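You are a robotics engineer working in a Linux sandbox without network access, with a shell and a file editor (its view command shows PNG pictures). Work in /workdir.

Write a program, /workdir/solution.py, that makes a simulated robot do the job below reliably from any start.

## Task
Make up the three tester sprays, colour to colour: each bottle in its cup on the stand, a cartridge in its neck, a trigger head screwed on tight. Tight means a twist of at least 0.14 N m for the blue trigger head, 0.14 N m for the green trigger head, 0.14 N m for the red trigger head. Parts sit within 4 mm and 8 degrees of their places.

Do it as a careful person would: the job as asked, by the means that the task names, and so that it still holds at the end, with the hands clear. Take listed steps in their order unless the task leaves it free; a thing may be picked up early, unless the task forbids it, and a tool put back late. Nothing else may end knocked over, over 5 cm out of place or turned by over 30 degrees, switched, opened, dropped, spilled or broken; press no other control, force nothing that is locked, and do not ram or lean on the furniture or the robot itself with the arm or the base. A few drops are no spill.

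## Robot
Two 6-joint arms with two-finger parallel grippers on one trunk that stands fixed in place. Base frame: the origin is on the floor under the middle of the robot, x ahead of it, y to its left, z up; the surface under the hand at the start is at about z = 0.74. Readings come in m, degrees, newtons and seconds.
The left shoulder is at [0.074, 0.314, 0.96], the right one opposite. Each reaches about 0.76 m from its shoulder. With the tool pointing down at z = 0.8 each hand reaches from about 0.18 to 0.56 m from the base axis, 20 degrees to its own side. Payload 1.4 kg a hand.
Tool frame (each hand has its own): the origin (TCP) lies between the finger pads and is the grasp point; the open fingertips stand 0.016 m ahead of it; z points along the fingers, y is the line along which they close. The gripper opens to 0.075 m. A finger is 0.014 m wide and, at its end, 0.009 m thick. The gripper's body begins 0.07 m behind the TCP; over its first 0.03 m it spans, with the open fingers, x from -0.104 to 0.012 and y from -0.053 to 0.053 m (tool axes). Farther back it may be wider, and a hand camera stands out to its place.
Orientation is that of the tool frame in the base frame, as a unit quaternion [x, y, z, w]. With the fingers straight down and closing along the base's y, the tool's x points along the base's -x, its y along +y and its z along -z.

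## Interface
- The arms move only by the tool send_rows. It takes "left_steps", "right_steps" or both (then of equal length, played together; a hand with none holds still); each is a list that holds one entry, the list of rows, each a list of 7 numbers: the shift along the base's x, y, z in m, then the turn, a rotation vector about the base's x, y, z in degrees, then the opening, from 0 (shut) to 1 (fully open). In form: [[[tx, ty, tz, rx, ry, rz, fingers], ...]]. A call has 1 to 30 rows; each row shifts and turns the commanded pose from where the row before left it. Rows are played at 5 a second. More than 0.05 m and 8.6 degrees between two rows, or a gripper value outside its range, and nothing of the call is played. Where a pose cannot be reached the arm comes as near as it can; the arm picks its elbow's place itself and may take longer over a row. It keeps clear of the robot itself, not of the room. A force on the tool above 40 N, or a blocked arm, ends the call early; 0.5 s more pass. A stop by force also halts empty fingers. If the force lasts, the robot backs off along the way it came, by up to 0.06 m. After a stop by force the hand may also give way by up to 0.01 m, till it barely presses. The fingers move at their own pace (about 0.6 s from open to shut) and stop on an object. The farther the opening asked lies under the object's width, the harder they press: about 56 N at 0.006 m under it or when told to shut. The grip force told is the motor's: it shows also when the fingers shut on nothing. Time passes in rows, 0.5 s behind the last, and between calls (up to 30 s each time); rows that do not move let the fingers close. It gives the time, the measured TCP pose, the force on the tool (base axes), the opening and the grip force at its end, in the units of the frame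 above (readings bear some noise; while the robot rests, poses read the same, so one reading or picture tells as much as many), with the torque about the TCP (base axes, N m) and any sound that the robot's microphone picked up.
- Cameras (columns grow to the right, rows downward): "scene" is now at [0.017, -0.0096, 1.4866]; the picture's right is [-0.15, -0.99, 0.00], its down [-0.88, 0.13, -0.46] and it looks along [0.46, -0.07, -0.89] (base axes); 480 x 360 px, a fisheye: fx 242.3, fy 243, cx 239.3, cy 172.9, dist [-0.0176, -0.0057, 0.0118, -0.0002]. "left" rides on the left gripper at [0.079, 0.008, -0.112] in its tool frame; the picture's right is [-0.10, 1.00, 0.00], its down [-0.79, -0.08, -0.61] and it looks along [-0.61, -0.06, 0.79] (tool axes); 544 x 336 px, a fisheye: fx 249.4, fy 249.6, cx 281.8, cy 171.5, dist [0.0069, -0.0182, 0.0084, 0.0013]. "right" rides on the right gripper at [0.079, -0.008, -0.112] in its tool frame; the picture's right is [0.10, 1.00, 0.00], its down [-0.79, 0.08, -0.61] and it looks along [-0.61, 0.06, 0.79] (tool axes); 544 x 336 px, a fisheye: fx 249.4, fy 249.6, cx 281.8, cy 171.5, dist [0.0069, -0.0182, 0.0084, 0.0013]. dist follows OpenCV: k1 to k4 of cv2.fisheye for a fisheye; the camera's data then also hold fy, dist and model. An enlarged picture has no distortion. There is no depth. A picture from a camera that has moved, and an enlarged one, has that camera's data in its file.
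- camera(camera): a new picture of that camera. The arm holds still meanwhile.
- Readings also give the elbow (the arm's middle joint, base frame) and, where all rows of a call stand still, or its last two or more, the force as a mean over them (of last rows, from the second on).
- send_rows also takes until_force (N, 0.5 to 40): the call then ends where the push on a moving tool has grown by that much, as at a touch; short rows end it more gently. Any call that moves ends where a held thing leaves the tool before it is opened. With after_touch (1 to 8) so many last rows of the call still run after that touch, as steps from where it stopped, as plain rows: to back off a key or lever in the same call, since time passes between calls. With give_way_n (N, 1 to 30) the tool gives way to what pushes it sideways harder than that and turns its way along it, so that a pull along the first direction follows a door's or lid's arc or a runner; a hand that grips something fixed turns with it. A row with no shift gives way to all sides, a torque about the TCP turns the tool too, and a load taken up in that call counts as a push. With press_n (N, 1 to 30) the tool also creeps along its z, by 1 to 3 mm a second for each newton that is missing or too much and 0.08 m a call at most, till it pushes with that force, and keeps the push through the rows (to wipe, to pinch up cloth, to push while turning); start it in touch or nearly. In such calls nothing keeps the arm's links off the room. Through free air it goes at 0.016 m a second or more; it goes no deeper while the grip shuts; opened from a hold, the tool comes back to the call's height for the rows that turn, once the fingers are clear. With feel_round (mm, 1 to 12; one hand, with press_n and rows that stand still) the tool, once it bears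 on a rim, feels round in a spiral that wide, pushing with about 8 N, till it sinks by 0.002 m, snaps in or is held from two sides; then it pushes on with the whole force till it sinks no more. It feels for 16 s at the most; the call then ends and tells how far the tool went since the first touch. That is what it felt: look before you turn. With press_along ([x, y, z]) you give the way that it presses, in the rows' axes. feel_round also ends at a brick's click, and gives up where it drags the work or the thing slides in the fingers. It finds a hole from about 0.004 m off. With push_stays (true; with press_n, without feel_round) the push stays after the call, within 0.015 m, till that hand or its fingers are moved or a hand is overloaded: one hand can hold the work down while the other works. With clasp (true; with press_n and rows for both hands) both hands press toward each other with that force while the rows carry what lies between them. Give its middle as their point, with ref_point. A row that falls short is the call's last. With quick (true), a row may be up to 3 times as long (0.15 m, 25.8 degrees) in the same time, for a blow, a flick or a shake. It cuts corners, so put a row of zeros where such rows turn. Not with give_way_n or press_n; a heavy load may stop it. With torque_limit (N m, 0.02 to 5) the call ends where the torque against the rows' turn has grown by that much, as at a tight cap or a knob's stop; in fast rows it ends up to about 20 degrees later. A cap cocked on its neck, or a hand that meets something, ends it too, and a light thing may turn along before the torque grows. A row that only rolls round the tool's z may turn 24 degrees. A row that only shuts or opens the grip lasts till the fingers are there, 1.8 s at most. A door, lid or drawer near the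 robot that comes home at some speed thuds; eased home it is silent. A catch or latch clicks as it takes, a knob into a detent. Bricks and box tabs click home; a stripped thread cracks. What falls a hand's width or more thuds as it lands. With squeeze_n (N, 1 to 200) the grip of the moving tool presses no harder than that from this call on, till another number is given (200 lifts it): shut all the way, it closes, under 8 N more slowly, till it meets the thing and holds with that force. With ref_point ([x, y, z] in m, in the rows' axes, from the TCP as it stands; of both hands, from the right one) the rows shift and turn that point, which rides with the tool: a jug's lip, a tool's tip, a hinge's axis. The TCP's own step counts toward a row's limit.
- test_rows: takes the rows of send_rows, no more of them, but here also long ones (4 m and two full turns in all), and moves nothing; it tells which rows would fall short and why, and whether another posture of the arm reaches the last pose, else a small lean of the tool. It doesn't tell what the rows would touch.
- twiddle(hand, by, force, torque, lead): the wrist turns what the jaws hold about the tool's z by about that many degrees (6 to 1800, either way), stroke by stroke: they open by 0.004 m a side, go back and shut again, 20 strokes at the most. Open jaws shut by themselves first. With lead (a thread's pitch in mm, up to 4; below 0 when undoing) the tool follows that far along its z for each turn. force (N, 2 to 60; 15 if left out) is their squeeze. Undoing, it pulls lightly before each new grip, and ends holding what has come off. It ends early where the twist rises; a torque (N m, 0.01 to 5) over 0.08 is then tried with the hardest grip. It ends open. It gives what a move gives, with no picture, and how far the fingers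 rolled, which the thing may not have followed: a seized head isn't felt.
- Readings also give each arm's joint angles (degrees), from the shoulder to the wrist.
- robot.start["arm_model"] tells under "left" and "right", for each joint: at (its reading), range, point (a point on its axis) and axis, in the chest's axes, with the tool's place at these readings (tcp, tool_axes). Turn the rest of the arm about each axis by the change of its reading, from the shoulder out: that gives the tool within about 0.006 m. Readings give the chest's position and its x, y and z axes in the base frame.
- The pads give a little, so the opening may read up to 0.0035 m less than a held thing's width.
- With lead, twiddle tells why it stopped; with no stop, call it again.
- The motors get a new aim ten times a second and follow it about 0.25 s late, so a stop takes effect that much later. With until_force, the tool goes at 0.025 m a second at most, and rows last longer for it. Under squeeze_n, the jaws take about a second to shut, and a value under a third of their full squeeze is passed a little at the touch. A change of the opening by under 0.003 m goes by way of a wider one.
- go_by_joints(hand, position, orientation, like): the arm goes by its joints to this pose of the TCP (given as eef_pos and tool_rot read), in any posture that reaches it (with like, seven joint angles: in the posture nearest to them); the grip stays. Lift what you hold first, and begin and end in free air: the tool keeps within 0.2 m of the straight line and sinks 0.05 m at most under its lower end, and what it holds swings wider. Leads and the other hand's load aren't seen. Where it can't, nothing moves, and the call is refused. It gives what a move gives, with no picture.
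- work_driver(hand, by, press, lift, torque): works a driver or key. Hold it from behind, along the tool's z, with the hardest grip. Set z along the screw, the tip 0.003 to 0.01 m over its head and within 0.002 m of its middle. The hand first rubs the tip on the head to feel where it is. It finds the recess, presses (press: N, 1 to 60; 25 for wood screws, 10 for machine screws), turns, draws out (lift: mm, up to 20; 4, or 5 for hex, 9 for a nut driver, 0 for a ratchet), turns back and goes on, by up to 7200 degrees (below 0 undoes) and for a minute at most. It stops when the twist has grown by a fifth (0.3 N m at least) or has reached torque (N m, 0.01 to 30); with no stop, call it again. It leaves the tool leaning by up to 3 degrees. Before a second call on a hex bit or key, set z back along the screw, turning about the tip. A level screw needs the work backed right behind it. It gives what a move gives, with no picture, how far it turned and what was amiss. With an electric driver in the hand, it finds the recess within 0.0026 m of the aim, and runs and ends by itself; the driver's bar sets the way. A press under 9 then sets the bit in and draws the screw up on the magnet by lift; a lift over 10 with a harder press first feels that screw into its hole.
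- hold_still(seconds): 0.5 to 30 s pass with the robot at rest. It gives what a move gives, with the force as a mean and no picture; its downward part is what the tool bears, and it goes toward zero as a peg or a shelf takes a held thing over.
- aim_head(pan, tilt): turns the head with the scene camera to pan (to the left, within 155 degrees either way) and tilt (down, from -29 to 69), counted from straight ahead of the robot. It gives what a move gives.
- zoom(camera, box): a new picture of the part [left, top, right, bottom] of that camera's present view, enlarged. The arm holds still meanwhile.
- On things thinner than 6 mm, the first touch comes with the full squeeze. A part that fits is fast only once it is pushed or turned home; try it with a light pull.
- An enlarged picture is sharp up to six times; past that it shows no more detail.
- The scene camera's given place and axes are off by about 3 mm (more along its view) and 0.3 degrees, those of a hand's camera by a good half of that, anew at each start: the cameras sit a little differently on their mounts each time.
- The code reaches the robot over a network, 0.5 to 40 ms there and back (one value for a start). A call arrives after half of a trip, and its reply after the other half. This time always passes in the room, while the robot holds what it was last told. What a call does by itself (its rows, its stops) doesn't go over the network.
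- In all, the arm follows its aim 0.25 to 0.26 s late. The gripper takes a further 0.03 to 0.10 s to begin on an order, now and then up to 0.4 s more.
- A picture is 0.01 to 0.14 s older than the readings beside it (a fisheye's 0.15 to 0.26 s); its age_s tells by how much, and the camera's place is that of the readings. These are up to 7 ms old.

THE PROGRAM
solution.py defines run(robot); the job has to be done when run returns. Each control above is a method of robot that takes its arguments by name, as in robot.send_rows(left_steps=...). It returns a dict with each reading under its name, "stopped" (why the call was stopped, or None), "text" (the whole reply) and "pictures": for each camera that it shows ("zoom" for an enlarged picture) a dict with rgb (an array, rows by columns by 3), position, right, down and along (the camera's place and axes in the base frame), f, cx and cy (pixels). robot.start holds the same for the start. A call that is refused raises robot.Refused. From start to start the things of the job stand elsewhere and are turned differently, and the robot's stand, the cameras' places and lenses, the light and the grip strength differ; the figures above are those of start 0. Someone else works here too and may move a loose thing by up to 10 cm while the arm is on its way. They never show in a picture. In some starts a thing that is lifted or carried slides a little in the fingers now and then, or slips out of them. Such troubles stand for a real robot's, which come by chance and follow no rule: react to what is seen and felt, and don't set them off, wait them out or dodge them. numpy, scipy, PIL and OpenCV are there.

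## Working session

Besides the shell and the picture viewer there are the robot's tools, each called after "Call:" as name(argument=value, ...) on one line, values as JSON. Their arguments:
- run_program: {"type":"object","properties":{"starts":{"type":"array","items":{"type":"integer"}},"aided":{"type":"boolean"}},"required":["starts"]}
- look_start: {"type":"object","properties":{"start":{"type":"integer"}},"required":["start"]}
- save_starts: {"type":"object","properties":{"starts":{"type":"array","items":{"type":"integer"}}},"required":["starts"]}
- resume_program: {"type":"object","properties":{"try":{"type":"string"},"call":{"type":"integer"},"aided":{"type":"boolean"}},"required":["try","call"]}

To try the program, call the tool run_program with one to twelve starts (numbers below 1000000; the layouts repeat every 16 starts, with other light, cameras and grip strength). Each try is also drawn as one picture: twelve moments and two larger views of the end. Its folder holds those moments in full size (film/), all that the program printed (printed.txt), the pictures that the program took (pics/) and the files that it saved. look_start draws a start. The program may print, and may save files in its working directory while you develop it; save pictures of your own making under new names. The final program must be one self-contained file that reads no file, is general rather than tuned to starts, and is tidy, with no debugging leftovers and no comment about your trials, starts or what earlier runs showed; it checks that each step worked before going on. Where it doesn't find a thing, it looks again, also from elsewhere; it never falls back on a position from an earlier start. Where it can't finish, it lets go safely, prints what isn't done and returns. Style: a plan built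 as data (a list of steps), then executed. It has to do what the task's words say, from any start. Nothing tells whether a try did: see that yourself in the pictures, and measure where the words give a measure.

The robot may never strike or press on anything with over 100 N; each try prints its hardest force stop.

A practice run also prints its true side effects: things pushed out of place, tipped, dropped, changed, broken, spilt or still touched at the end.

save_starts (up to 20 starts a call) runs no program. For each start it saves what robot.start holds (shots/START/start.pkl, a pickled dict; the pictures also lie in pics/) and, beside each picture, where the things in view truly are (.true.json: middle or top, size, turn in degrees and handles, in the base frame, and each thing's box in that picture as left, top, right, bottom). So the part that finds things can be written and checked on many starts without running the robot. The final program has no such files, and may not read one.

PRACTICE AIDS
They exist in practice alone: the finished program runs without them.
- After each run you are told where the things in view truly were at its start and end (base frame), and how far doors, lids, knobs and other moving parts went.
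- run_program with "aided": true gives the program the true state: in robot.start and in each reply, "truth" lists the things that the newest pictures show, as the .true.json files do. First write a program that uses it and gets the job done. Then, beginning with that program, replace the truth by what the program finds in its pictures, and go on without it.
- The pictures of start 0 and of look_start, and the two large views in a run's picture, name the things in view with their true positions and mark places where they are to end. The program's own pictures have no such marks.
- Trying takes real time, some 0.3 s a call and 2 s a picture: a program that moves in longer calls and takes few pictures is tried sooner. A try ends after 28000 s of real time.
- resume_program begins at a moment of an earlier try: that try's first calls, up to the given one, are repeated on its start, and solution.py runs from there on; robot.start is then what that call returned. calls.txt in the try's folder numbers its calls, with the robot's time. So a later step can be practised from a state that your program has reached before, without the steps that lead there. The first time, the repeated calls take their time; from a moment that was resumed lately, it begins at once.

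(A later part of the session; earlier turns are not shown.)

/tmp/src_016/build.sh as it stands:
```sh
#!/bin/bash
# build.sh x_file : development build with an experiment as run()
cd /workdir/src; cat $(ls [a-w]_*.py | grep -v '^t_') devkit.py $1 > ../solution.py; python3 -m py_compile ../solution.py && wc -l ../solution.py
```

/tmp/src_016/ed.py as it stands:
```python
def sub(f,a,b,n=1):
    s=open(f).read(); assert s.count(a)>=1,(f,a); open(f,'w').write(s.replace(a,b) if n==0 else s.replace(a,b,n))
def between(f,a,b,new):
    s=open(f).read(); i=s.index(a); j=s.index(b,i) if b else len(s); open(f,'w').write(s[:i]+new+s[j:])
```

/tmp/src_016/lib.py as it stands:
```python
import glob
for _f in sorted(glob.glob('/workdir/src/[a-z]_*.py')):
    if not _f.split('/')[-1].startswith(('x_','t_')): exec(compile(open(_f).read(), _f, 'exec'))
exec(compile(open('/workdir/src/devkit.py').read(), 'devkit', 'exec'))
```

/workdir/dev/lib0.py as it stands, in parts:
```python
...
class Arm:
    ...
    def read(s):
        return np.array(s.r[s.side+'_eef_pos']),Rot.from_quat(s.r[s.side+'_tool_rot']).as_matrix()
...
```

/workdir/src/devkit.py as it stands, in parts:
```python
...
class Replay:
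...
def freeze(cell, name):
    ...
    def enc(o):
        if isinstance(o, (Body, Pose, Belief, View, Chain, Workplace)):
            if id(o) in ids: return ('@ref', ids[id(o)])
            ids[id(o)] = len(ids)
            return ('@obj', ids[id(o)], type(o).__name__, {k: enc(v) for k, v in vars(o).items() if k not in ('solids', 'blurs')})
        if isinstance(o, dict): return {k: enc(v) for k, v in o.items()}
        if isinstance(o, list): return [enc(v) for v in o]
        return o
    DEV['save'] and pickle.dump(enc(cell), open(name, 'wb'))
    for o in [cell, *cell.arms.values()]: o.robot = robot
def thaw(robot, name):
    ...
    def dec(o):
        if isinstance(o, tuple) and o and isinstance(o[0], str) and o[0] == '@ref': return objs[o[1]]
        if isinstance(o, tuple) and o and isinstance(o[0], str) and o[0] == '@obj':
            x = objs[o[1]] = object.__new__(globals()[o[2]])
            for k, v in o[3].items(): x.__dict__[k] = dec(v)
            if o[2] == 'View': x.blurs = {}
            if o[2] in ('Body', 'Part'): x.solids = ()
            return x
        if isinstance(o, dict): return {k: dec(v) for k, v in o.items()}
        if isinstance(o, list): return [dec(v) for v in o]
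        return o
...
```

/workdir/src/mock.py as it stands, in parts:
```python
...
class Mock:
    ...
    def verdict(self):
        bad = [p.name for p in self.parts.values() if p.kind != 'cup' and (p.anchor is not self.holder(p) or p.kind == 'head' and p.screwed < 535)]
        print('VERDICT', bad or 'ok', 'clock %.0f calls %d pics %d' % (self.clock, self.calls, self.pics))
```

Call:
run_program(starts=[1000,1001,1002,1003,1004,1005,1006,1007,1008,1009,1010,1011], aided=true)

```text
start 1000: the program crashed; ended at 38 s after 19 calls; force stops 0; side effects: none; picture: runs/018_start1000/film.png
truly, at the start (base frame, m): tester stand middle [0.449, 0.03, 0.76], turned -78.0 degrees; blue tester bottle middle [0.455, 0.353, 0.816], turned -92.0 degrees; blue cartridge middle [0.542, 0.263, 0.774], turned -92.0 degrees; green tester bottle middle [0.545, 0.351, 0.816], turned -92.0 degrees; green cartridge middle [0.362, 0.268, 0.774], turned -92.0 degrees; red tester bottle middle [0.365, 0.356, 0.816], turned -92.0 degrees; red cartridge middle [0.452, 0.265, 0.774], turned -92.0 degrees; blue trigger head middle [0.535, -0.27, 0.836], turned -2.0 degrees; green trigger head middle [0.445, -0.267, 0.836], turned -2.0 degrees; red trigger head middle [0.355, -0.265, 0.836], turned -2.0 degrees; sprayer board middle [0.446, -0.256, 0.796], turned -92.0 degrees; blue dishcloth middle [0.381, -0.602, 0.753]; shelf divider middle [0.36, 0.547, 0.775], turned 0.0 degrees; yellow tray middle [0.58, -0.602, 0.752], turned -90.0 degrees; shelf divider middle [0.41, 0.547, 0.775], turned 0.0 degrees; shelf divider middle [0.46, 0.547, 0.775], turned 0.0 degrees
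truly, at the end (base frame, m): tester stand middle [0.449, 0.03, 0.76], turned -78.0 degrees; blue tester bottle middle [0.455, 0.353, 0.816], turned -92.0 degrees; blue cartridge middle [0.542, 0.263, 0.774], turned -92.0 degrees; green tester bottle middle [0.545, 0.351, 0.816], turned -92.0 degrees; green cartridge middle [0.362, 0.268, 0.774], turned -92.0 degrees; red tester bottle middle [0.365, 0.356, 0.816], turned -92.0 degrees; red cartridge middle [0.452, 0.265, 0.774], turned -92.0 degrees; blue trigger head middle [0.535, -0.27, 0.836], turned -2.0 degrees; green trigger head middle [0.445, -0.267, 0.836], turned -2.0 degrees; red trigger head middle [0.355, -0.265, 0.836], turned -2.0 degrees; sprayer board middle [0.446, -0.256, 0.796], turned -92.0 degrees; bottle board middle [0.454, 0.315, 0.756], turned -92.0 degrees; shelf divider middle [0.36, 0.547, 0.775], turned 0.0 degrees; shelf divider middle [0.41, 0.547, 0.775], turned 0.0 degrees; shelf divider middle [0.46, 0.547, 0.775], turned 0.0 degrees; divider holder middle [0.46, 0.547, 0.75], turned -90.0 degrees
real time 109 {'send_rows': 17, 'camera': 13, 'zoom': 20} cpu 21
Traceback (most recent call last):
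  File "solution.py", line 1720, in run
    try: plain_run(robot)
         ~~~~~~~~~^^^^^^^
  File "solution.py", line 1607, in run
    execute(cell, plan)
    ~~~~~~~^^^^^^^^^^^^
  File "solution.py", line 1591, in execute
    checkpoint(cell, index, step)  # DEV
    ~~~~~~~~~~^^^^^^^^^^^^^^^^^^^
  File "solution.py", line 1716, in checkpoint
    freeze(cell, 'cell%02d.pkl' % k)
    ~~~~~~^^^^^^^^^^^^^^^^^^^^^^^^^^
  File "solution.py", line 1693, in freeze
    DEV['save'] and pickle.dump(enc(cell), open(name, 'wb'))
                    ~~~~~~~~~~~^^^^^^^^^^^^^^^^^^^^^^^^^^^^^
_pickle.PicklingError: Can't pickle <class '<run_path>.Body'>: import of module '<run_path>' failed

start 1001: the program crashed; ended at 38 s after 19 calls; force stops 0; side effects: none; picture: runs/018_start1001/film.png
truly, at the start (base frame, m): tester stand middle [0.424, 0.042, 0.76], turned -98.0 degrees; blue tester bottle middle [0.46, 0.353, 0.816], turned -90.0 degrees; blue cartridge middle [0.55, 0.265, 0.774], turned -90.0 degrees; green tester bottle middle [0.55, 0.353, 0.816], turned -90.0 degrees; green cartridge middle [0.37, 0.265, 0.774], turned -90.0 degrees; red tester bottle middle [0.37, 0.353, 0.816], turned -90.0 degrees; red cartridge middle [0.46, 0.265, 0.774], turned -90.0 degrees; blue trigger head middle [0.545, -0.25, 0.836], turned 6.0 degrees; green trigger head middle [0.455, -0.26, 0.836], turned 6.0 degrees; red trigger head middle [0.366, -0.269, 0.836], turned 6.0 degrees; sprayer board middle [0.454, -0.248, 0.796], turned -84.0 degrees; blue dishcloth middle [0.381, -0.602, 0.753]; yellow tray middle [0.58, -0.602, 0.752], turned -90.0 degrees; bottle board middle [0.46, 0.315, 0.756], turned -90.0 degrees; shelf divider middle [0.36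, 0.547, 0.775], turned 0.0 degrees; shelf divider middle [0.41, 0.547, 0.775], turned 0.0 degrees
truly, at the end (base frame, m): tester stand middle [0.424, 0.042, 0.76], turned -98.0 degrees; blue tester bottle middle [0.46, 0.353, 0.816], turned -90.0 degrees; blue cartridge middle [0.55, 0.265, 0.774], turned -90.0 degrees; green tester bottle middle [0.55, 0.353, 0.816], turned -90.0 degrees; green cartridge middle [0.37, 0.265, 0.774], turned -90.0 degrees; red tester bottle middle [0.37, 0.353, 0.816], turned -90.0 degrees; red cartridge middle [0.46, 0.265, 0.774], turned -90.0 degrees; blue trigger head middle [0.545, -0.25, 0.836], turned 6.0 degrees; green trigger head middle [0.455, -0.26, 0.836], turned 6.0 degrees; red trigger head middle [0.366, -0.269, 0.836], turned 6.0 degrees; sprayer board middle [0.454, -0.248, 0.796], turned -84.0 degrees; bottle board middle [0.46, 0.315, 0.756], turned -90.0 degrees; shelf divider middle [0.36, 0.547, 0.775], turned 0.0 degrees; shelf divider middle [0.41, 0.547, 0.775], turned 0.0 degrees; shelf divider middle [0.46, 0.547, 0.775], turned 0.0 degrees; divider holder middle [0.46, 0.547, 0.75], turned -90.0 degrees
real time 104 {'send_rows': 18, 'camera': 12, 'zoom': 22} cpu 21
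Traceback (most recent call last):
  File "solution.py", line 1720, in run
    try: plain_run(robot)
         ~~~~~~~~~^^^^^^^
  File "solution.py", line 1607, in run
    execute(cell, plan)
    ~~~~~~~^^^^^^^^^^^^
  File "solution.py", line 1591, in execute
    checkpoint(cell, index, step)  # DEV
    ~~~~~~~~~~^^^^^^^^^^^^^^^^^^^
  File "solution.py", line 1716, in checkpoint
    freeze(cell, 'cell%02d.pkl' % k)
    ~~~~~~^^^^^^^^^^^^^^^^^^^^^^^^^^
  File "solution.py", line 1693, in freeze
    DEV['save'] and pickle.dump(enc(cell), open(name, 'wb'))
                    ~~~~~~~~~~~^^^^^^^^^^^^^^^^^^^^^^^^^^^^^
_pickle.PicklingError: Can't pickle <class '<run_path>.Body'>: import of module '<run_path>' failed

start 1002: the program crashed; ended at 38 s after 19 calls; force stops 0; side effects: none; picture: runs/018_start1002/film.png
truly, at the start (base frame, m): tester stand middle [0.463, 0.027, 0.76], turned -98.0 degrees; blue tester bottle middle [0.46, 0.353, 0.816], turned -90.0 degrees; blue cartridge middle [0.55, 0.265, 0.774], turned -90.0 degrees; green tester bottle middle [0.55, 0.353, 0.816], turned -90.0 degrees; green cartridge middle [0.37, 0.265, 0.774], turned -90.0 degrees; red tester bottle middle [0.37, 0.353, 0.816], turned -90.0 degrees; red cartridge middle [0.46, 0.265, 0.774], turned -90.0 degrees; blue trigger head middle [0.533, -0.27, 0.836], turned 22.0 degrees; green trigger head middle [0.449, -0.303, 0.836], turned 22.0 degrees; red trigger head middle [0.369, -0.337, 0.836], turned 23.0 degrees; blue dishcloth middle [0.381, -0.602, 0.753]; sprayer board middle [0.445, -0.293, 0.796], turned -68.0 degrees; yellow tray middle [0.58, -0.602, 0.752], turned -90.0 degrees; shelf divider middle [0.36, 0.547, 0.775], turned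 0.0 degrees; shelf divider middle [0.41, 0.547, 0.775], turned 0.0 degrees; bath cleaner card middle [0.294, 0.724, 0.778], turned -90.0 degrees
truly, at the end (base frame, m): tester stand middle [0.463, 0.027, 0.76], turned -98.0 degrees; blue tester bottle middle [0.46, 0.353, 0.816], turned -90.0 degrees; blue cartridge middle [0.55, 0.265, 0.774], turned -90.0 degrees; green tester bottle middle [0.55, 0.353, 0.816], turned -90.0 degrees; green cartridge middle [0.37, 0.265, 0.774], turned -90.0 degrees; red tester bottle middle [0.37, 0.353, 0.816], turned -90.0 degrees; red cartridge middle [0.46, 0.265, 0.774], turned -90.0 degrees; blue trigger head middle [0.533, -0.27, 0.836], turned 22.0 degrees; green trigger head middle [0.449, -0.303, 0.836], turned 22.0 degrees; red trigger head middle [0.369, -0.337, 0.836], turned 23.0 degrees; sprayer board middle [0.445, -0.293, 0.796], turned -68.0 degrees; bottle board middle [0.46, 0.315, 0.756], turned -90.0 degrees; shelf divider middle [0.36, 0.547, 0.775], turned 0.0 degrees; shelf divider middle [0.41, 0.547, 0.775], turned 0.0 degrees; shelf divider middle [0.46, 0.547, 0.775], turned 0.0 degrees; divider holder middle [0.46, 0.547, 0.75], turned -90.0 degrees
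real time 119 {'send_rows': 17, 'camera': 12, 'zoom': 21} cpu 22
Traceback (most recent call last):
  File "solution.py", line 1720, in run
    try: plain_run(robot)
         ~~~~~~~~~^^^^^^^
  File "solution.py", line 1607, in run
    execute(cell, plan)
    ~~~~~~~^^^^^^^^^^^^
  File "solution.py", line 1591, in execute
    checkpoint(cell, index, step)  # DEV
    ~~~~~~~~~~^^^^^^^^^^^^^^^^^^^
  File "solution.py", line 1716, in checkpoint
    freeze(cell, 'cell%02d.pkl' % k)
    ~~~~~~^^^^^^^^^^^^^^^^^^^^^^^^^^
  File "solution.py", line 1693, in freeze
    DEV['save'] and pickle.dump(enc(cell), open(name, 'wb'))
                    ~~~~~~~~~~~^^^^^^^^^^^^^^^^^^^^^^^^^^^^^
_pickle.PicklingError: Can't pickle <class '<run_path>.Body'>: import of module '<run_path>' failed

start 1003: the program crashed; ended at 39 s after 19 calls; force stops 0; side effects: none; picture: runs/018_start1003/film.png
truly, at the start (base frame, m): tester stand middle [0.437, 0.025, 0.76], turned -89.0 degrees; blue tester bottle middle [0.46, 0.353, 0.816], turned -90.0 degrees; blue cartridge middle [0.55, 0.265, 0.774], turned -90.0 degrees; green tester bottle middle [0.55, 0.353, 0.816], turned -90.0 degrees; green cartridge middle [0.37, 0.265, 0.774], turned -90.0 degrees; red tester bottle middle [0.37, 0.353, 0.816], turned -90.0 degrees; red cartridge middle [0.46, 0.265, 0.774], turned -90.0 degrees; blue trigger head middle [0.537, -0.285, 0.836], turned -9.0 degrees; green trigger head middle [0.448, -0.27, 0.836], turned -9.0 degrees; red trigger head middle [0.359, -0.255, 0.836], turned -9.0 degrees; sprayer board middle [0.45, -0.259, 0.796], turned -99.0 degrees; blue dishcloth middle [0.381, -0.602, 0.753]; shelf divider middle [0.36, 0.547, 0.775], turned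 0.0 degrees; yellow tray middle [0.58, -0.602, 0.752], turned -90.0 degrees; shelf divider middle [0.41, 0.547, 0.775], turned 0.0 degrees; bath cleaner card middle [0.294, 0.724, 0.778], turned -90.0 degrees
truly, at the end (base frame, m): tester stand middle [0.437, 0.025, 0.76], turned -89.0 degrees; blue tester bottle middle [0.46, 0.353, 0.816], turned -90.0 degrees; blue cartridge middle [0.55, 0.265, 0.774], turned -90.0 degrees; green tester bottle middle [0.55, 0.353, 0.816], turned -90.0 degrees; green cartridge middle [0.37, 0.265, 0.774], turned -90.0 degrees; red tester bottle middle [0.37, 0.353, 0.816], turned -90.0 degrees; red cartridge middle [0.46, 0.265, 0.774], turned -90.0 degrees; blue trigger head middle [0.537, -0.285, 0.836], turned -9.0 degrees; green trigger head middle [0.448, -0.27, 0.836], turned -9.0 degrees; red trigger head middle [0.359, -0.255, 0.836], turned -9.0 degrees; sprayer board middle [0.45, -0.259, 0.796], turned -99.0 degrees; bottle board middle [0.46, 0.315, 0.756], turned -90.0 degrees; shelf divider middle [0.36, 0.547, 0.775], turned 0.0 degrees; shelf divider middle [0.41, 0.547, 0.775], turned 0.0 degrees; shelf divider middle [0.46, 0.547, 0.775], turned 0.0 degrees; divider holder middle [0.46, 0.547, 0.75], turned -90.0 degrees
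real time 112 {'send_rows': 18, 'camera': 13, 'zoom': 21} cpu 22
Traceback (most recent call last):
  File "solution.py", line 1720, in run
    try: plain_run(robot)
         ~~~~~~~~~^^^^^^^
  File "solution.py", line 1607, in run
    execute(cell, plan)
    ~~~~~~~^^^^^^^^^^^^
  File "solution.py", line 1591, in execute
    checkpoint(cell, index, step)  # DEV
    ~~~~~~~~~~^^^^^^^^^^^^^^^^^^^
  File "solution.py", line 1716, in checkpoint
    freeze(cell, 'cell%02d.pkl' % k)
    ~~~~~~^^^^^^^^^^^^^^^^^^^^^^^^^^
  File "solution.py", line 1693, in freeze
    DEV['save'] and pickle.dump(enc(cell), open(name, 'wb'))
                    ~~~~~~~~~~~^^^^^^^^^^^^^^^^^^^^^^^^^^^^^
_pickle.PicklingError: Can't pickle <class '<run_path>.Body'>: import of module '<run_path>' failed

start 1004: the program crashed; ended at 38 s after 19 calls; force stops 0; side effects: none; picture: runs/018_start1004/film.png
truly, at the start (base frame, m): tester stand middle [0.464, 0.002, 0.76], turned -81.0 degrees; blue tester bottle middle [0.46, 0.353, 0.816], turned -90.0 degrees; blue cartridge middle [0.55, 0.265, 0.774], turned -90.0 degrees; green tester bottle middle [0.55, 0.353, 0.816], turned -90.0 degrees; green cartridge middle [0.37, 0.265, 0.774], turned -90.0 degrees; red tester bottle middle [0.37, 0.353, 0.816], turned -90.0 degrees; red cartridge middle [0.46, 0.265, 0.774], turned -90.0 degrees; blue trigger head middle [0.533, -0.324, 0.836], turned -16.0 degrees; green trigger head middle [0.446, -0.3, 0.836], turned -16.0 degrees; red trigger head middle [0.359, -0.275, 0.836], turned -16.0 degrees; sprayer board middle [0.449, -0.289, 0.796], turned -106.0 degrees; blue dishcloth middle [0.381, -0.602, 0.753]; shelf divider middle [0.36, 0.547, 0.775], turned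 0.0 degrees; yellow tray middle [0.58, -0.602, 0.752], turned -90.0 degrees; shelf divider middle [0.41, 0.547, 0.775], turned 0.0 degrees; shelf divider middle [0.46, 0.547, 0.775], turned 0.0 degrees
truly, at the end (base frame, m): tester stand middle [0.464, 0.002, 0.76], turned -81.0 degrees; blue tester bottle middle [0.46, 0.353, 0.816], turned -90.0 degrees; blue cartridge middle [0.55, 0.265, 0.774], turned -90.0 degrees; green tester bottle middle [0.55, 0.353, 0.816], turned -90.0 degrees; green cartridge middle [0.37, 0.265, 0.774], turned -90.0 degrees; red tester bottle middle [0.37, 0.353, 0.816], turned -90.0 degrees; red cartridge middle [0.46, 0.265, 0.774], turned -90.0 degrees; blue trigger head middle [0.533, -0.324, 0.836], turned -16.0 degrees; green trigger head middle [0.446, -0.3, 0.836], turned -16.0 degrees; red trigger head middle [0.359, -0.275, 0.836], turned -16.0 degrees; sprayer board middle [0.449, -0.289, 0.796], turned -106.0 degrees; bottle board middle [0.46, 0.315, 0.756], turned -90.0 degrees; shelf divider middle [0.36, 0.547, 0.775], turned 0.0 degrees; shelf divider middle [0.41, 0.547, 0.775], turned 0.0 degrees; shelf divider middle [0.46, 0.547, 0.775], turned 0.0 degrees; divider holder middle [0.46, 0.547, 0.75], turned -90.0 degrees
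real time 118 {'send_rows': 18, 'camera': 12, 'zoom': 23} cpu 22
Traceback (most recent call last):
  File "solution.py", line 1720, in run
    try: plain_run(robot)
         ~~~~~~~~~^^^^^^^
  File "solution.py", line 1607, in run
    execute(cell, plan)
    ~~~~~~~^^^^^^^^^^^^
  File "solution.py", line 1591, in execute
    checkpoint(cell, index, step)  # DEV
    ~~~~~~~~~~^^^^^^^^^^^^^^^^^^^
  File "solution.py", line 1716, in checkpoint
    freeze(cell, 'cell%02d.pkl' % k)
    ~~~~~~^^^^^^^^^^^^^^^^^^^^^^^^^^
  File "solution.py", line 1693, in freeze
    DEV['save'] and pickle.dump(enc(cell), open(name, 'wb'))
                    ~~~~~~~~~~~^^^^^^^^^^^^^^^^^^^^^^^^^^^^^
_pickle.PicklingError: Can't pickle <class '<run_path>.Body'>: import of module '<run_path>' failed

start 1005: the program crashed; ended at 38 s after 19 calls; force stops 0; side effects: none; picture: runs/018_start1005/film.png
truly, at the start (base frame, m): tester stand middle [0.439, 0.041, 0.76], turned -86.0 degrees; blue tester bottle middle [0.46, 0.353, 0.816], turned -90.0 degrees; blue cartridge middle [0.55, 0.265, 0.774], turned -90.0 degrees; green tester bottle middle [0.55, 0.353, 0.816], turned -90.0 degrees; green cartridge middle [0.37, 0.265, 0.774], turned -90.0 degrees; red tester bottle middle [0.37, 0.353, 0.816], turned -90.0 degrees; red cartridge middle [0.46, 0.265, 0.774], turned -90.0 degrees; blue trigger head middle [0.527, -0.264, 0.836], turned 3.0 degrees; green trigger head middle [0.437, -0.269, 0.836], turned 3.0 degrees; red trigger head middle [0.348, -0.273, 0.836], turned 3.0 degrees; sprayer board middle [0.437, -0.257, 0.796], turned -87.0 degrees; blue dishcloth middle [0.381, -0.602, 0.753]; shelf divider middle [0.36, 0.547, 0.775], turned 0.0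 degrees; yellow tray middle [0.58, -0.602, 0.752], turned -90.0 degrees; shelf divider middle [0.41, 0.547, 0.775], turned 0.0 degrees; bath cleaner card middle [0.294, 0.724, 0.778], turned -90.0 degrees
truly, at the end (base frame, m): tester stand middle [0.439, 0.041, 0.76], turned -86.0 degrees; blue tester bottle middle [0.46, 0.353, 0.816], turned -90.0 degrees; blue cartridge middle [0.55, 0.265, 0.774], turned -90.0 degrees; green tester bottle middle [0.55, 0.353, 0.816], turned -90.0 degrees; green cartridge middle [0.37, 0.265, 0.774], turned -90.0 degrees; red tester bottle middle [0.37, 0.353, 0.816], turned -90.0 degrees; red cartridge middle [0.46, 0.265, 0.774], turned -90.0 degrees; blue trigger head middle [0.527, -0.264, 0.836], turned 3.0 degrees; green trigger head middle [0.437, -0.269, 0.836], turned 3.0 degrees; red trigger head middle [0.348, -0.273, 0.836], turned 3.0 degrees; sprayer board middle [0.437, -0.257, 0.796], turned -87.0 degrees; bottle board middle [0.46, 0.315, 0.756], turned -90.0 degrees; shelf divider middle [0.36, 0.547, 0.775], turned 0.0 degrees; shelf divider middle [0.41, 0.547, 0.775], turned 0.0 degrees; shelf divider middle [0.46, 0.547, 0.775], turned 0.0 degrees; divider holder middle [0.46, 0.547, 0.75], turned -90.0 degrees
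real time 110 {'send_rows': 17, 'camera': 11, 'zoom': 23} cpu 21
Traceback (most recent call last):
  File "solution.py", line 1720, in run
    try: plain_run(robot)
         ~~~~~~~~~^^^^^^^
  File "solution.py", line 1607, in run
    execute(cell, plan)
    ~~~~~~~^^^^^^^^^^^^
  File "solution.py", line 1591, in execute
    checkpoint(cell, index, step)  # DEV
    ~~~~~~~~~~^^^^^^^^^^^^^^^^^^^
  File "solution.py", line 1716, in checkpoint
    freeze(cell, 'cell%02d.pkl' % k)
    ~~~~~~^^^^^^^^^^^^^^^^^^^^^^^^^^
  File "solution.py", line 1693, in freeze
    DEV['save'] and pickle.dump(enc(cell), open(name, 'wb'))
                    ~~~~~~~~~~~^^^^^^^^^^^^^^^^^^^^^^^^^^^^^
_pickle.PicklingError: Can't pickle <class '<run_path>.Body'>: import of module '<run_path>' failed

start 1006: the program crashed; ended at 39 s after 19 calls; force stops 0; side effects: none; picture: runs/018_start1006/film.png
truly, at the start (base frame, m): tester stand middle [0.449, -0.005, 0.76], turned -84.0 degrees; blue tester bottle middle [0.46, 0.353, 0.816], turned -90.0 degrees; blue cartridge middle [0.55, 0.265, 0.774], turned -90.0 degrees; green tester bottle middle [0.55, 0.353, 0.816], turned -90.0 degrees; green cartridge middle [0.37, 0.265, 0.774], turned -90.0 degrees; red tester bottle middle [0.37, 0.353, 0.816], turned -90.0 degrees; red cartridge middle [0.46, 0.265, 0.774], turned -90.0 degrees; blue trigger head middle [0.528, -0.335, 0.836], turned -15.0 degrees; green trigger head middle [0.441, -0.311, 0.836], turned -15.0 degrees; red trigger head middle [0.355, -0.287, 0.836], turned -15.0 degrees; sprayer board middle [0.444, -0.3, 0.796], turned -105.0 degrees; shelf divider middle [0.36, 0.547, 0.775], turned 0.0 degrees; shelf divider middle [0.41,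 0.547, 0.775], turned 0.0 degrees; bath cleaner card middle [0.294, 0.724, 0.778], turned -90.0 degrees; shelf divider middle [0.46, 0.547, 0.775], turned 0.0 degrees; tester leaflet middle [0.736, 0.069, 0.873], turned -93.0 degrees
truly, at the end (base frame, m): tester stand middle [0.449, -0.005, 0.76], turned -84.0 degrees; blue tester bottle middle [0.46, 0.353, 0.816], turned -90.0 degrees; blue cartridge middle [0.55, 0.265, 0.774], turned -90.0 degrees; green tester bottle middle [0.55, 0.353, 0.816], turned -90.0 degrees; green cartridge middle [0.37, 0.265, 0.774], turned -90.0 degrees; red tester bottle middle [0.37, 0.353, 0.816], turned -90.0 degrees; red cartridge middle [0.46, 0.265, 0.774], turned -90.0 degrees; blue trigger head middle [0.528, -0.335, 0.836], turned -15.0 degrees; green trigger head middle [0.441, -0.311, 0.836], turned -15.0 degrees; red trigger head middle [0.355, -0.287, 0.836], turned -15.0 degrees; sprayer board middle [0.444, -0.3, 0.796], turned -105.0 degrees; bottle board middle [0.46, 0.315, 0.756], turned -90.0 degrees; shelf divider middle [0.36, 0.547, 0.775], turned 0.0 degrees; shelf divider middle [0.41, 0.547, 0.775], turned 0.0 degrees; shelf divider middle [0.46, 0.547, 0.775], turned 0.0 degrees; divider holder middle [0.46, 0.547, 0.75], turned -90.0 degrees
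real time 123 {'send_rows': 15, 'camera': 13, 'zoom': 20} cpu 22
Traceback (most recent call last):
  File "solution.py", line 1720, in run
    try: plain_run(robot)
         ~~~~~~~~~^^^^^^^
  File "solution.py", line 1607, in run
    execute(cell, plan)
    ~~~~~~~^^^^^^^^^^^^
  File "solution.py", line 1591, in execute
    checkpoint(cell, index, step)  # DEV
    ~~~~~~~~~~^^^^^^^^^^^^^^^^^^^
  File "solution.py", line 1716, in checkpoint
    freeze(cell, 'cell%02d.pkl' % k)
    ~~~~~~^^^^^^^^^^^^^^^^^^^^^^^^^^
  File "solution.py", line 1693, in freeze
    DEV['save'] and pickle.dump(enc(cell), open(name, 'wb'))
                    ~~~~~~~~~~~^^^^^^^^^^^^^^^^^^^^^^^^^^^^^
_pickle.PicklingError: Can't pickle <class '<run_path>.Body'>: import of module '<run_path>' failed

start 1007: the program crashed; ended at 38 s after 19 calls; force stops 0; side effects: none; picture: runs/018_start1007/film.png
truly, at the start (base frame, m): tester stand middle [0.442, 0.008, 0.76], turned -76.0 degrees; blue tester bottle middle [0.442, 0.354, 0.816], turned -92.0 degrees; blue cartridge middle [0.528, 0.262, 0.774], turned -92.0 degrees; green tester bottle middle [0.532, 0.35, 0.816], turned -92.0 degrees; green cartridge middle [0.349, 0.27, 0.774], turned -92.0 degrees; red tester bottle middle [0.352, 0.358, 0.816], turned -92.0 degrees; red cartridge middle [0.438, 0.266, 0.774], turned -92.0 degrees; blue trigger head middle [0.531, -0.293, 0.836], turned -11.0 degrees; green trigger head middle [0.443, -0.276, 0.836], turned -11.0 degrees; red trigger head middle [0.354, -0.259, 0.836], turned -11.0 degrees; sprayer board middle [0.445, -0.265, 0.796], turned -101.0 degrees; blue dishcloth middle [0.381, -0.602, 0.753]; shelf divider middle [0.36, 0.547, 0.775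], turned 0.0 degrees; yellow tray middle [0.58, -0.602, 0.752], turned -90.0 degrees; shelf divider middle [0.41, 0.547, 0.775], turned 0.0 degrees; bath cleaner card middle [0.294, 0.724, 0.778], turned -90.0 degrees
truly, at the end (base frame, m): tester stand middle [0.442, 0.008, 0.76], turned -76.0 degrees; blue tester bottle middle [0.442, 0.354, 0.816], turned -92.0 degrees; blue cartridge middle [0.528, 0.262, 0.774], turned -92.0 degrees; green tester bottle middle [0.532, 0.35, 0.816], turned -92.0 degrees; green cartridge middle [0.349, 0.27, 0.774], turned -92.0 degrees; red tester bottle middle [0.352, 0.358, 0.816], turned -92.0 degrees; red cartridge middle [0.438, 0.266, 0.774], turned -92.0 degrees; blue trigger head middle [0.531, -0.293, 0.836], turned -11.0 degrees; green trigger head middle [0.443, -0.276, 0.836], turned -11.0 degrees; red trigger head middle [0.354, -0.259, 0.836], turned -11.0 degrees; sprayer board middle [0.445, -0.265, 0.796], turned -101.0 degrees; bottle board middle [0.441, 0.316, 0.756], turned -92.0 degrees; shelf divider middle [0.36, 0.547, 0.775], turned 0.0 degrees; shelf divider middle [0.41, 0.547, 0.775], turned 0.0 degrees; shelf divider middle [0.46, 0.547, 0.775], turned 0.0 degrees; divider holder middle [0.46, 0.547, 0.75], turned -90.0 degrees
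real time 117 {'send_rows': 17, 'camera': 13, 'zoom': 23} cpu 21
Traceback (most recent call last):
  File "solution.py", line 1720, in run
    try: plain_run(robot)
         ~~~~~~~~~^^^^^^^
  File "solution.py", line 1607, in run
    execute(cell, plan)
    ~~~~~~~^^^^^^^^^^^^
  File "solution.py", line 1591, in execute
    checkpoint(cell, index, step)  # DEV
    ~~~~~~~~~~^^^^^^^^^^^^^^^^^^^
  File "solution.py", line 1716, in checkpoint
    freeze(cell, 'cell%02d.pkl' % k)
    ~~~~~~^^^^^^^^^^^^^^^^^^^^^^^^^^
  File "solution.py", line 1693, in freeze
    DEV['save'] and pickle.dump(enc(cell), open(name, 'wb'))
                    ~~~~~~~~~~~^^^^^^^^^^^^^^^^^^^^^^^^^^^^^
_pickle.PicklingError: Can't pickle <class '<run_path>.Body'>: import of module '<run_path>' failed

start 1008: the program crashed; ended at 39 s after 19 calls; force stops 0; side effects: none; picture: runs/018_start1008/film.png
truly, at the start (base frame, m): tester stand middle [0.421, 0.043, 0.76], turned -101.0 degrees; blue tester bottle middle [0.46, 0.353, 0.816], turned -90.0 degrees; blue cartridge middle [0.55, 0.265, 0.774], turned -90.0 degrees; green tester bottle middle [0.55, 0.353, 0.816], turned -90.0 degrees; green cartridge middle [0.37, 0.265, 0.774], turned -90.0 degrees; red tester bottle middle [0.37, 0.353, 0.816], turned -90.0 degrees; red cartridge middle [0.46, 0.265, 0.774], turned -90.0 degrees; blue trigger head middle [0.552, -0.302, 0.836], turned 5.0 degrees; green trigger head middle [0.462, -0.309, 0.836], turned 5.0 degrees; red trigger head middle [0.373, -0.316, 0.836], turned 5.0 degrees; sprayer board middle [0.461, -0.298, 0.796], turned -85.0 degrees; shelf divider middle [0.36, 0.547, 0.775], turned 0.0 degrees; shelf divider middle [0.41, 0.547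, 0.775], turned 0.0 degrees; shelf divider middle [0.46, 0.547, 0.775], turned 0.0 degrees; bath cleaner card middle [0.294, 0.724, 0.778], turned -90.0 degrees; divider holder middle [0.46, 0.547, 0.75], turned -90.0 degrees
truly, at the end (base frame, m): tester stand middle [0.421, 0.043, 0.76], turned -101.0 degrees; blue tester bottle middle [0.46, 0.353, 0.816], turned -90.0 degrees; blue cartridge middle [0.55, 0.265, 0.774], turned -90.0 degrees; green tester bottle middle [0.55, 0.353, 0.816], turned -90.0 degrees; green cartridge middle [0.37, 0.265, 0.774], turned -90.0 degrees; red tester bottle middle [0.37, 0.353, 0.816], turned -90.0 degrees; red cartridge middle [0.46, 0.265, 0.774], turned -90.0 degrees; blue trigger head middle [0.552, -0.302, 0.836], turned 5.0 degrees; green trigger head middle [0.462, -0.309, 0.836], turned 5.0 degrees; red trigger head middle [0.373, -0.316, 0.836], turned 5.0 degrees; sprayer board middle [0.461, -0.298, 0.796], turned -85.0 degrees; bottle board middle [0.46, 0.315, 0.756], turned -90.0 degrees; shelf divider middle [0.36, 0.547, 0.775], turned 0.0 degrees; shelf divider middle [0.41, 0.547, 0.775], turned 0.0 degrees; shelf divider middle [0.46, 0.547, 0.775], turned 0.0 degrees; divider holder middle [0.46, 0.547, 0.75], turned -90.0 degrees
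real time 118 {'send_rows': 19, 'camera': 11, 'zoom': 23} cpu 22
Traceback (most recent call last):
  File "solution.py", line 1720, in run
    try: plain_run(robot)
         ~~~~~~~~~^^^^^^^
  File "solution.py", line 1607, in run
    execute(cell, plan)
    ~~~~~~~^^^^^^^^^^^^
  File "solution.py", line 1591, in execute
    checkpoint(cell, index, step)  # DEV
    ~~~~~~~~~~^^^^^^^^^^^^^^^^^^^
  File "solution.py", line 1716, in checkpoint
    freeze(cell, 'cell%02d.pkl' % k)
    ~~~~~~^^^^^^^^^^^^^^^^^^^^^^^^^^
  File "solution.py", line 1693, in freeze
    DEV['save'] and pickle.dump(enc(cell), open(name, 'wb'))
                    ~~~~~~~~~~~^^^^^^^^^^^^^^^^^^^^^^^^^^^^^
_pickle.PicklingError: Can't pickle <class '<run_path>.Body'>: import of module '<run_path>' failed

start 1009: the program crashed; ended at 37 s after 19 calls; force stops 0; side effects: none; picture: runs/018_start1009/film.png
truly, at the start (base frame, m): tester stand middle [0.451, -0.002, 0.76], turned -81.0 degrees; blue tester bottle middle [0.449, 0.354, 0.816], turned -96.0 degrees; blue cartridge middle [0.53, 0.257, 0.774], turned -96.0 degrees; green tester bottle middle [0.539, 0.345, 0.816], turned -96.0 degrees; green cartridge middle [0.351, 0.275, 0.774], turned -96.0 degrees; red tester bottle middle [0.36, 0.363, 0.816], turned -96.0 degrees; red cartridge middle [0.441, 0.266, 0.774], turned -96.0 degrees; blue trigger head middle [0.526, -0.287, 0.836], turned 2.0 degrees; green trigger head middle [0.436, -0.29, 0.836], turned 2.0 degrees; red trigger head middle [0.346, -0.293, 0.836], turned 2.0 degrees; sprayer board middle [0.436, -0.279, 0.796], turned -88.0 degrees; blue dishcloth middle [0.381, -0.602, 0.753]; shelf divider middle [0.36, 0.547, 0.775], turned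 0.0 degrees; yellow tray middle [0.58, -0.602, 0.752], turned -90.0 degrees; shelf divider middle [0.41, 0.547, 0.775], turned 0.0 degrees; bath cleaner card middle [0.294, 0.724, 0.778], turned -90.0 degrees
truly, at the end (base frame, m): tester stand middle [0.451, -0.002, 0.76], turned -81.0 degrees; blue tester bottle middle [0.449, 0.354, 0.816], turned -96.0 degrees; blue cartridge middle [0.53, 0.257, 0.774], turned -96.0 degrees; green tester bottle middle [0.539, 0.345, 0.816], turned -96.0 degrees; green cartridge middle [0.351, 0.275, 0.774], turned -96.0 degrees; red tester bottle middle [0.36, 0.363, 0.816], turned -96.0 degrees; red cartridge middle [0.441, 0.266, 0.774], turned -96.0 degrees; blue trigger head middle [0.526, -0.287, 0.836], turned 2.0 degrees; green trigger head middle [0.436, -0.29, 0.836], turned 2.0 degrees; red trigger head middle [0.346, -0.293, 0.836], turned 2.0 degrees; sprayer board middle [0.436, -0.279, 0.796], turned -88.0 degrees; bottle board middle [0.446, 0.316, 0.756], turned -96.0 degrees; shelf divider middle [0.36, 0.547, 0.775], turned 0.0 degrees; shelf divider middle [0.41, 0.547, 0.775], turned 0.0 degrees; shelf divider middle [0.46, 0.547, 0.775], turned 0.0 degrees; divider holder middle [0.46, 0.547, 0.75], turned -90.0 degrees
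real time 109 {'send_rows': 16, 'camera': 12, 'zoom': 21} cpu 21
Traceback (most recent call last):
  File "solution.py", line 1720, in run
    try: plain_run(robot)
         ~~~~~~~~~^^^^^^^
  File "solution.py", line 1607, in run
    execute(cell, plan)
    ~~~~~~~^^^^^^^^^^^^
  File "solution.py", line 1591, in execute
    checkpoint(cell, index, step)  # DEV
    ~~~~~~~~~~^^^^^^^^^^^^^^^^^^^
  File "solution.py", line 1716, in checkpoint
    freeze(cell, 'cell%02d.pkl' % k)
    ~~~~~~^^^^^^^^^^^^^^^^^^^^^^^^^^
  File "solution.py", line 1693, in freeze
    DEV['save'] and pickle.dump(enc(cell), open(name, 'wb'))
                    ~~~~~~~~~~~^^^^^^^^^^^^^^^^^^^^^^^^^^^^^
_pickle.PicklingError: Can't pickle <class '<run_path>.Body'>: import of module '<run_path>' failed

start 1010: the program crashed; ended at 38 s after 19 calls; force stops 0; side effects: none; picture: runs/018_start1010/film.png
truly, at the start (base frame, m): tester stand middle [0.452, 0.046, 0.76], turned -93.0 degrees; blue tester bottle middle [0.464, 0.353, 0.816], turned -91.0 degrees; blue cartridge middle [0.553, 0.264, 0.774], turned -91.0 degrees; green tester bottle middle [0.554, 0.352, 0.816], turned -91.0 degrees; green cartridge middle [0.373, 0.267, 0.774], turned -91.0 degrees; red tester bottle middle [0.374, 0.355, 0.816], turned -91.0 degrees; red cartridge middle [0.463, 0.265, 0.774], turned -91.0 degrees; blue trigger head middle [0.537, -0.262, 0.836], turned -10.0 degrees; green trigger head middle [0.448, -0.247, 0.836], turned -10.0 degrees; red trigger head middle [0.359, -0.232, 0.836], turned -10.0 degrees; sprayer board middle [0.45, -0.236, 0.796], turned -100.0 degrees; blue dishcloth middle [0.381, -0.602, 0.753]; shelf divider middle [0.36, 0.547, 0.775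], turned 0.0 degrees; yellow tray middle [0.58, -0.602, 0.752], turned -90.0 degrees; shelf divider middle [0.41, 0.547, 0.775], turned 0.0 degrees; bath cleaner card middle [0.294, 0.724, 0.778], turned -90.0 degrees
truly, at the end (base frame, m): tester stand middle [0.452, 0.046, 0.76], turned -93.0 degrees; blue tester bottle middle [0.464, 0.353, 0.816], turned -91.0 degrees; blue cartridge middle [0.553, 0.264, 0.774], turned -91.0 degrees; green tester bottle middle [0.554, 0.352, 0.816], turned -91.0 degrees; green cartridge middle [0.373, 0.267, 0.774], turned -91.0 degrees; red tester bottle middle [0.374, 0.355, 0.816], turned -91.0 degrees; red cartridge middle [0.463, 0.265, 0.774], turned -91.0 degrees; blue trigger head middle [0.537, -0.262, 0.836], turned -10.0 degrees; green trigger head middle [0.448, -0.247, 0.836], turned -10.0 degrees; red trigger head middle [0.359, -0.232, 0.836], turned -10.0 degrees; sprayer board middle [0.45, -0.236, 0.796], turned -100.0 degrees; bottle board middle [0.463, 0.315, 0.756], turned -91.0 degrees; shelf divider middle [0.36, 0.547, 0.775], turned 0.0 degrees; shelf divider middle [0.41, 0.547, 0.775], turned 0.0 degrees; shelf divider middle [0.46, 0.547, 0.775], turned 0.0 degrees; divider holder middle [0.46, 0.547, 0.75], turned -90.0 degrees
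real time 121 {'send_rows': 17, 'camera': 13, 'zoom': 20} cpu 22
Traceback (most recent call last):
  File "solution.py", line 1720, in run
    try: plain_run(robot)
         ~~~~~~~~~^^^^^^^
  File "solution.py", line 1607, in run
    execute(cell, plan)
    ~~~~~~~^^^^^^^^^^^^
  File "solution.py", line 1591, in execute
    checkpoint(cell, index, step)  # DEV
    ~~~~~~~~~~^^^^^^^^^^^^^^^^^^^
  File "solution.py", line 1716, in checkpoint
    freeze(cell, 'cell%02d.pkl' % k)
    ~~~~~~^^^^^^^^^^^^^^^^^^^^^^^^^^
  File "solution.py", line 1693, in freeze
    DEV['save'] and pickle.dump(enc(cell), open(name, 'wb'))
                    ~~~~~~~~~~~^^^^^^^^^^^^^^^^^^^^^^^^^^^^^
_pickle.PicklingError: Can't pickle <class '<run_path>.Body'>: import of module '<run_path>' failed

start 1011: the program crashed; ended at 38 s after 19 calls; force stops 0; side effects: none; picture: runs/018_start1011/film.png
truly, at the start (base frame, m): tester stand middle [0.451, 0.027, 0.76], turned -114.0 degrees; blue tester bottle middle [0.46, 0.353, 0.816], turned -90.0 degrees; blue cartridge middle [0.55, 0.265, 0.774], turned -90.0 degrees; green tester bottle middle [0.55, 0.353, 0.816], turned -90.0 degrees; green cartridge middle [0.37, 0.265, 0.774], turned -90.0 degrees; red tester bottle middle [0.37, 0.353, 0.816], turned -90.0 degrees; red cartridge middle [0.46, 0.265, 0.774], turned -90.0 degrees; blue trigger head middle [0.545, -0.297, 0.836], turned 5.0 degrees; green trigger head middle [0.456, -0.305, 0.836], turned 5.0 degrees; red trigger head middle [0.366, -0.314, 0.836], turned 5.0 degrees; sprayer board middle [0.455, -0.294, 0.796], turned -85.0 degrees; shelf divider middle [0.36, 0.547, 0.775], turned 0.0 degrees; tester leaflet middle [0.741, -0.02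, 0.873], turned -84.0 degrees; shelf divider middle [0.41, 0.547, 0.775], turned 0.0 degrees; bath cleaner card middle [0.294, 0.724, 0.778], turned -90.0 degrees; shelf divider middle [0.46, 0.547, 0.775], turned 0.0 degrees
truly, at the end (base frame, m): tester stand middle [0.451, 0.027, 0.76], turned -114.0 degrees; blue tester bottle middle [0.46, 0.353, 0.816], turned -90.0 degrees; blue cartridge middle [0.55, 0.265, 0.774], turned -90.0 degrees; green tester bottle middle [0.55, 0.353, 0.816], turned -90.0 degrees; green cartridge middle [0.37, 0.265, 0.774], turned -90.0 degrees; red tester bottle middle [0.37, 0.353, 0.816], turned -90.0 degrees; red cartridge middle [0.46, 0.265, 0.774], turned -90.0 degrees; blue trigger head middle [0.545, -0.297, 0.836], turned 5.0 degrees; green trigger head middle [0.456, -0.305, 0.836], turned 5.0 degrees; red trigger head middle [0.366, -0.314, 0.836], turned 5.0 degrees; sprayer board middle [0.455, -0.294, 0.796], turned -85.0 degrees; bottle board middle [0.46, 0.315, 0.756], turned -90.0 degrees; shelf divider middle [0.36, 0.547, 0.775], turned 0.0 degrees; shelf divider middle [0.41, 0.547, 0.775], turned 0.0 degrees; shelf divider middle [0.46, 0.547, 0.775], turned 0.0 degrees; divider holder middle [0.46, 0.547, 0.75], turned -90.0 degrees
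real time 123 {'send_rows': 17, 'camera': 12, 'zoom': 20} cpu 21
Traceback (most recent call last):
  File "solution.py", line 1720, in run
    try: plain_run(robot)
         ~~~~~~~~~^^^^^^^
  File "solution.py", line 1607, in run
    execute(cell, plan)
    ~~~~~~~^^^^^^^^^^^^
  File "solution.py", line 1591, in execute
    checkpoint(cell, index, step)  # DEV
    ~~~~~~~~~~^^^^^^^^^^^^^^^^^^^
  File "solution.py", line 1716, in checkpoint
    freeze(cell, 'cell%02d.pkl' % k)
    ~~~~~~^^^^^^^^^^^^^^^^^^^^^^^^^^
  File "solution.py", line 1693, in freeze
    DEV['save'] and pickle.dump(enc(cell), open(name, 'wb'))
                    ~~~~~~~~~~~^^^^^^^^^^^^^^^^^^^^^^^^^^^^^
_pickle.PicklingError: Can't pickle <class '<run_path>.Body'>: import of module '<run_path>' failed
```

```bash
cd /workdir/src; python3 - <<'E'
from ed import *
sub('devkit.py',"        if isinstance(o, list): return [enc(v) for v in o]\n","        if isinstance(o, list): return [enc(v) for v in o]\n        if isinstance(o, tuple): return ('@tup', [enc(v) for v in o])\n")
sub('devkit.py',"        if isinstance(o, dict): return {k: dec(v)","        if isinstance(o, tuple) and o and isinstance(o[0], str) and o[0] == '@tup': return tuple(dec(v) for v in o[1])\n        if isinstance(o, dict): return {k: dec(v)")
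E
./build.sh x_7.py; grep -h "try " ../runs/018_*/notes.txt | awk '{print $2, $(NF>12?0:0)}' | sed -E 's/ +try +[a-z]+ \[[^]]*\] yaw -?[0-9]+ match ([0-9.]+).*dyaw (-?[0-9]+).*/ \1 \2/; s/ +try.*yaw (-?[0-9]+) match/ y\1/' | paste -sd'|' | fold -w 220
cat > t_real.py <<'E'
# runs the built solution.py on the mock, as the real runner does
import runpy,sys
exec(open('/workdir/src/lib.py').read()); exec(open('/workdir/src/mock.py').read())
os.makedirs('/tmp/real',exist_ok=True); os.chdir('/tmp/real'); open('notes.txt','w')
m=Mock(int(sys.argv[1])); runpy.run_path('/workdir/solution.py')['run'](m); m.verdict()
E
OMP_NUM_THREADS=1 python3 t_real.py 11
```

```text
1723 ../solution.py
stand 0.86 0|stand 0.48 -180|board y-92 0.95 |board y88 0.43 |rack 1.00 0|rack 0.83 -180|stand 0.77 -0|stand 0.42 180|board y-90 0.91 |board y90 0.53 |rack 0.98 -0|rack 0.83 180|stand 0.80 -0|stand 0.43 179|board y-90 0.
87 |board y90 0.49 |rack 0.81 180|rack 0.97 -0|stand 0.86 -0|stand 0.49 180|board y-90 0.95 |board y90 0.51 |rack 0.98 -1|rack 0.83 179|stand 0.89 -0|stand 0.44 180|board y-90 0.92 |board y90 0.51 |rack 0.81 -180|rack 0.
99 0|stand 0.84 -0|stand 0.49 180|board y-90 0.91 |board y90 0.51 |rack 0.99 0|rack 0.82 -180|stand 0.85 0|stand 0.44 180|board y-90 0.92 |board y90 0.52 |rack 0.98 -0|rack 0.83 180|stand 0.85 -0|stand 0.43 180|board y-9
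2 0.88 |board y88 0.52 |rack 0.97 0|rack 0.83 -180|stand 0.83 -0|stand 0.43 180|board y-90 0.85 |board y90 0.53 |rack 0.99 -0|rack 0.83 180|stand 0.87 0|stand 0.49 -180|board y-96 0.92 |board y84 0.52 |rack 0.82 180|rack
 0.99 -0|stand 0.77 0|stand 0.44 179|board y-91 0.92 |board y89 0.52 |rack 0.99 1|rack 0.82 -179|stand 0.86 -1|stand 0.49 180|board y-90 0.94 |board y90 0.53 |rack 0.99 0|rack 0.81 -180
   MOCK hand touches blue head right -7 at 180
All three sprays are made up.
real time 171 {'send_rows': 12, 'camera': 19, 'zoom': 16} cpu 172
VERDICT ok clock 448 calls 205 pics 102
```

```bash
cd /workdir/src; awk '/STEP 6/{f=1} /STEP 8/{f=0} f' /tmp/real/notes.txt | grep -v "creep\|look\|confirm" | cut -c1-150 | head -30
```

```text
    STEP 6 transfer blue head clock 151.9 call 141
    grip blue head right [15.85 80.55 45.  ]
    part moved by [-0.89 -0.9   0.98 -0.54 -0.09 -0.09] 
    part moved by [ 0.32 -0.13 -0.27 -0.11 -0.02 -0.19] 
    at grip [-0.36 -0.18 -2.63  0.16  0.46 -0.08]
    gap 34.9 [-0.36 -0.18 -2.63  0.16  0.46 -0.08] 50.0 
    route 3 0
    slid [ 0.18 -0.08 -0.31  0.23 -0.13 -0.03] gap 34.9 
    slid [ 0.04 -0.03 -0.06  0.08 -0.02  0.02] gap 34.9 
    miss [-0.25 -0.66  0.57] lean 0.3 sd [1.25 1.55 0.35]
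    sink 106 [ 0.04  0.05  0.56  0.06 -0.06  0.  ] [0, 0, 0] 
    sink -1.5 [-0.08 -0.04 -2.71 -0.16  0.13  0.01] [0, 0, 0] 
    turned 65 of 65, all 65 0 [-0.12 -0.44 -4.61] [0, 0, 0] 0.12
    seen [  0.08  -0.08 125.87] lean 0.1 yaw -95.9 
    STEP 7 tighten blue head clock 182.7 call 163
    stroke left [-5.  8.  0.] done 65
    head [  0.12  -0.   125.82] yaw -95.9 
    at grip [ 0.13 -0.03  0.49  0.01  0.05  0.02]
    gap 23.0 [ 0.13 -0.03  0.49  0.01  0.05  0.02] 50.0 
    turned 135 of 135, all 200 0 [ 0.17 -0.12  1.65] [0, 0, 0] 0.12
    stroke left [40.  8.  0.] done 200
    route 3 1
    head [  0.13   0.02 124.81] yaw 129.4 
    at grip [ 0.13 -0.02  0.75 -0.    0.04  0.01]
    gap 23.0 [ 0.13 -0.02  0.75 -0.    0.04  0.01] 50.0 
    turned 180 of 180, all 380 0 [ 0.17 -0.11  1.47] [0, 0, 0] 0.12
    stroke left [40.  8.  0.] done 380
    route 3 1
    head [  0.11   0.   123.4 ] yaw -50.7 
    at grip [ 0.12 -0.01  0.79  0.01  0.05  0.01]
```

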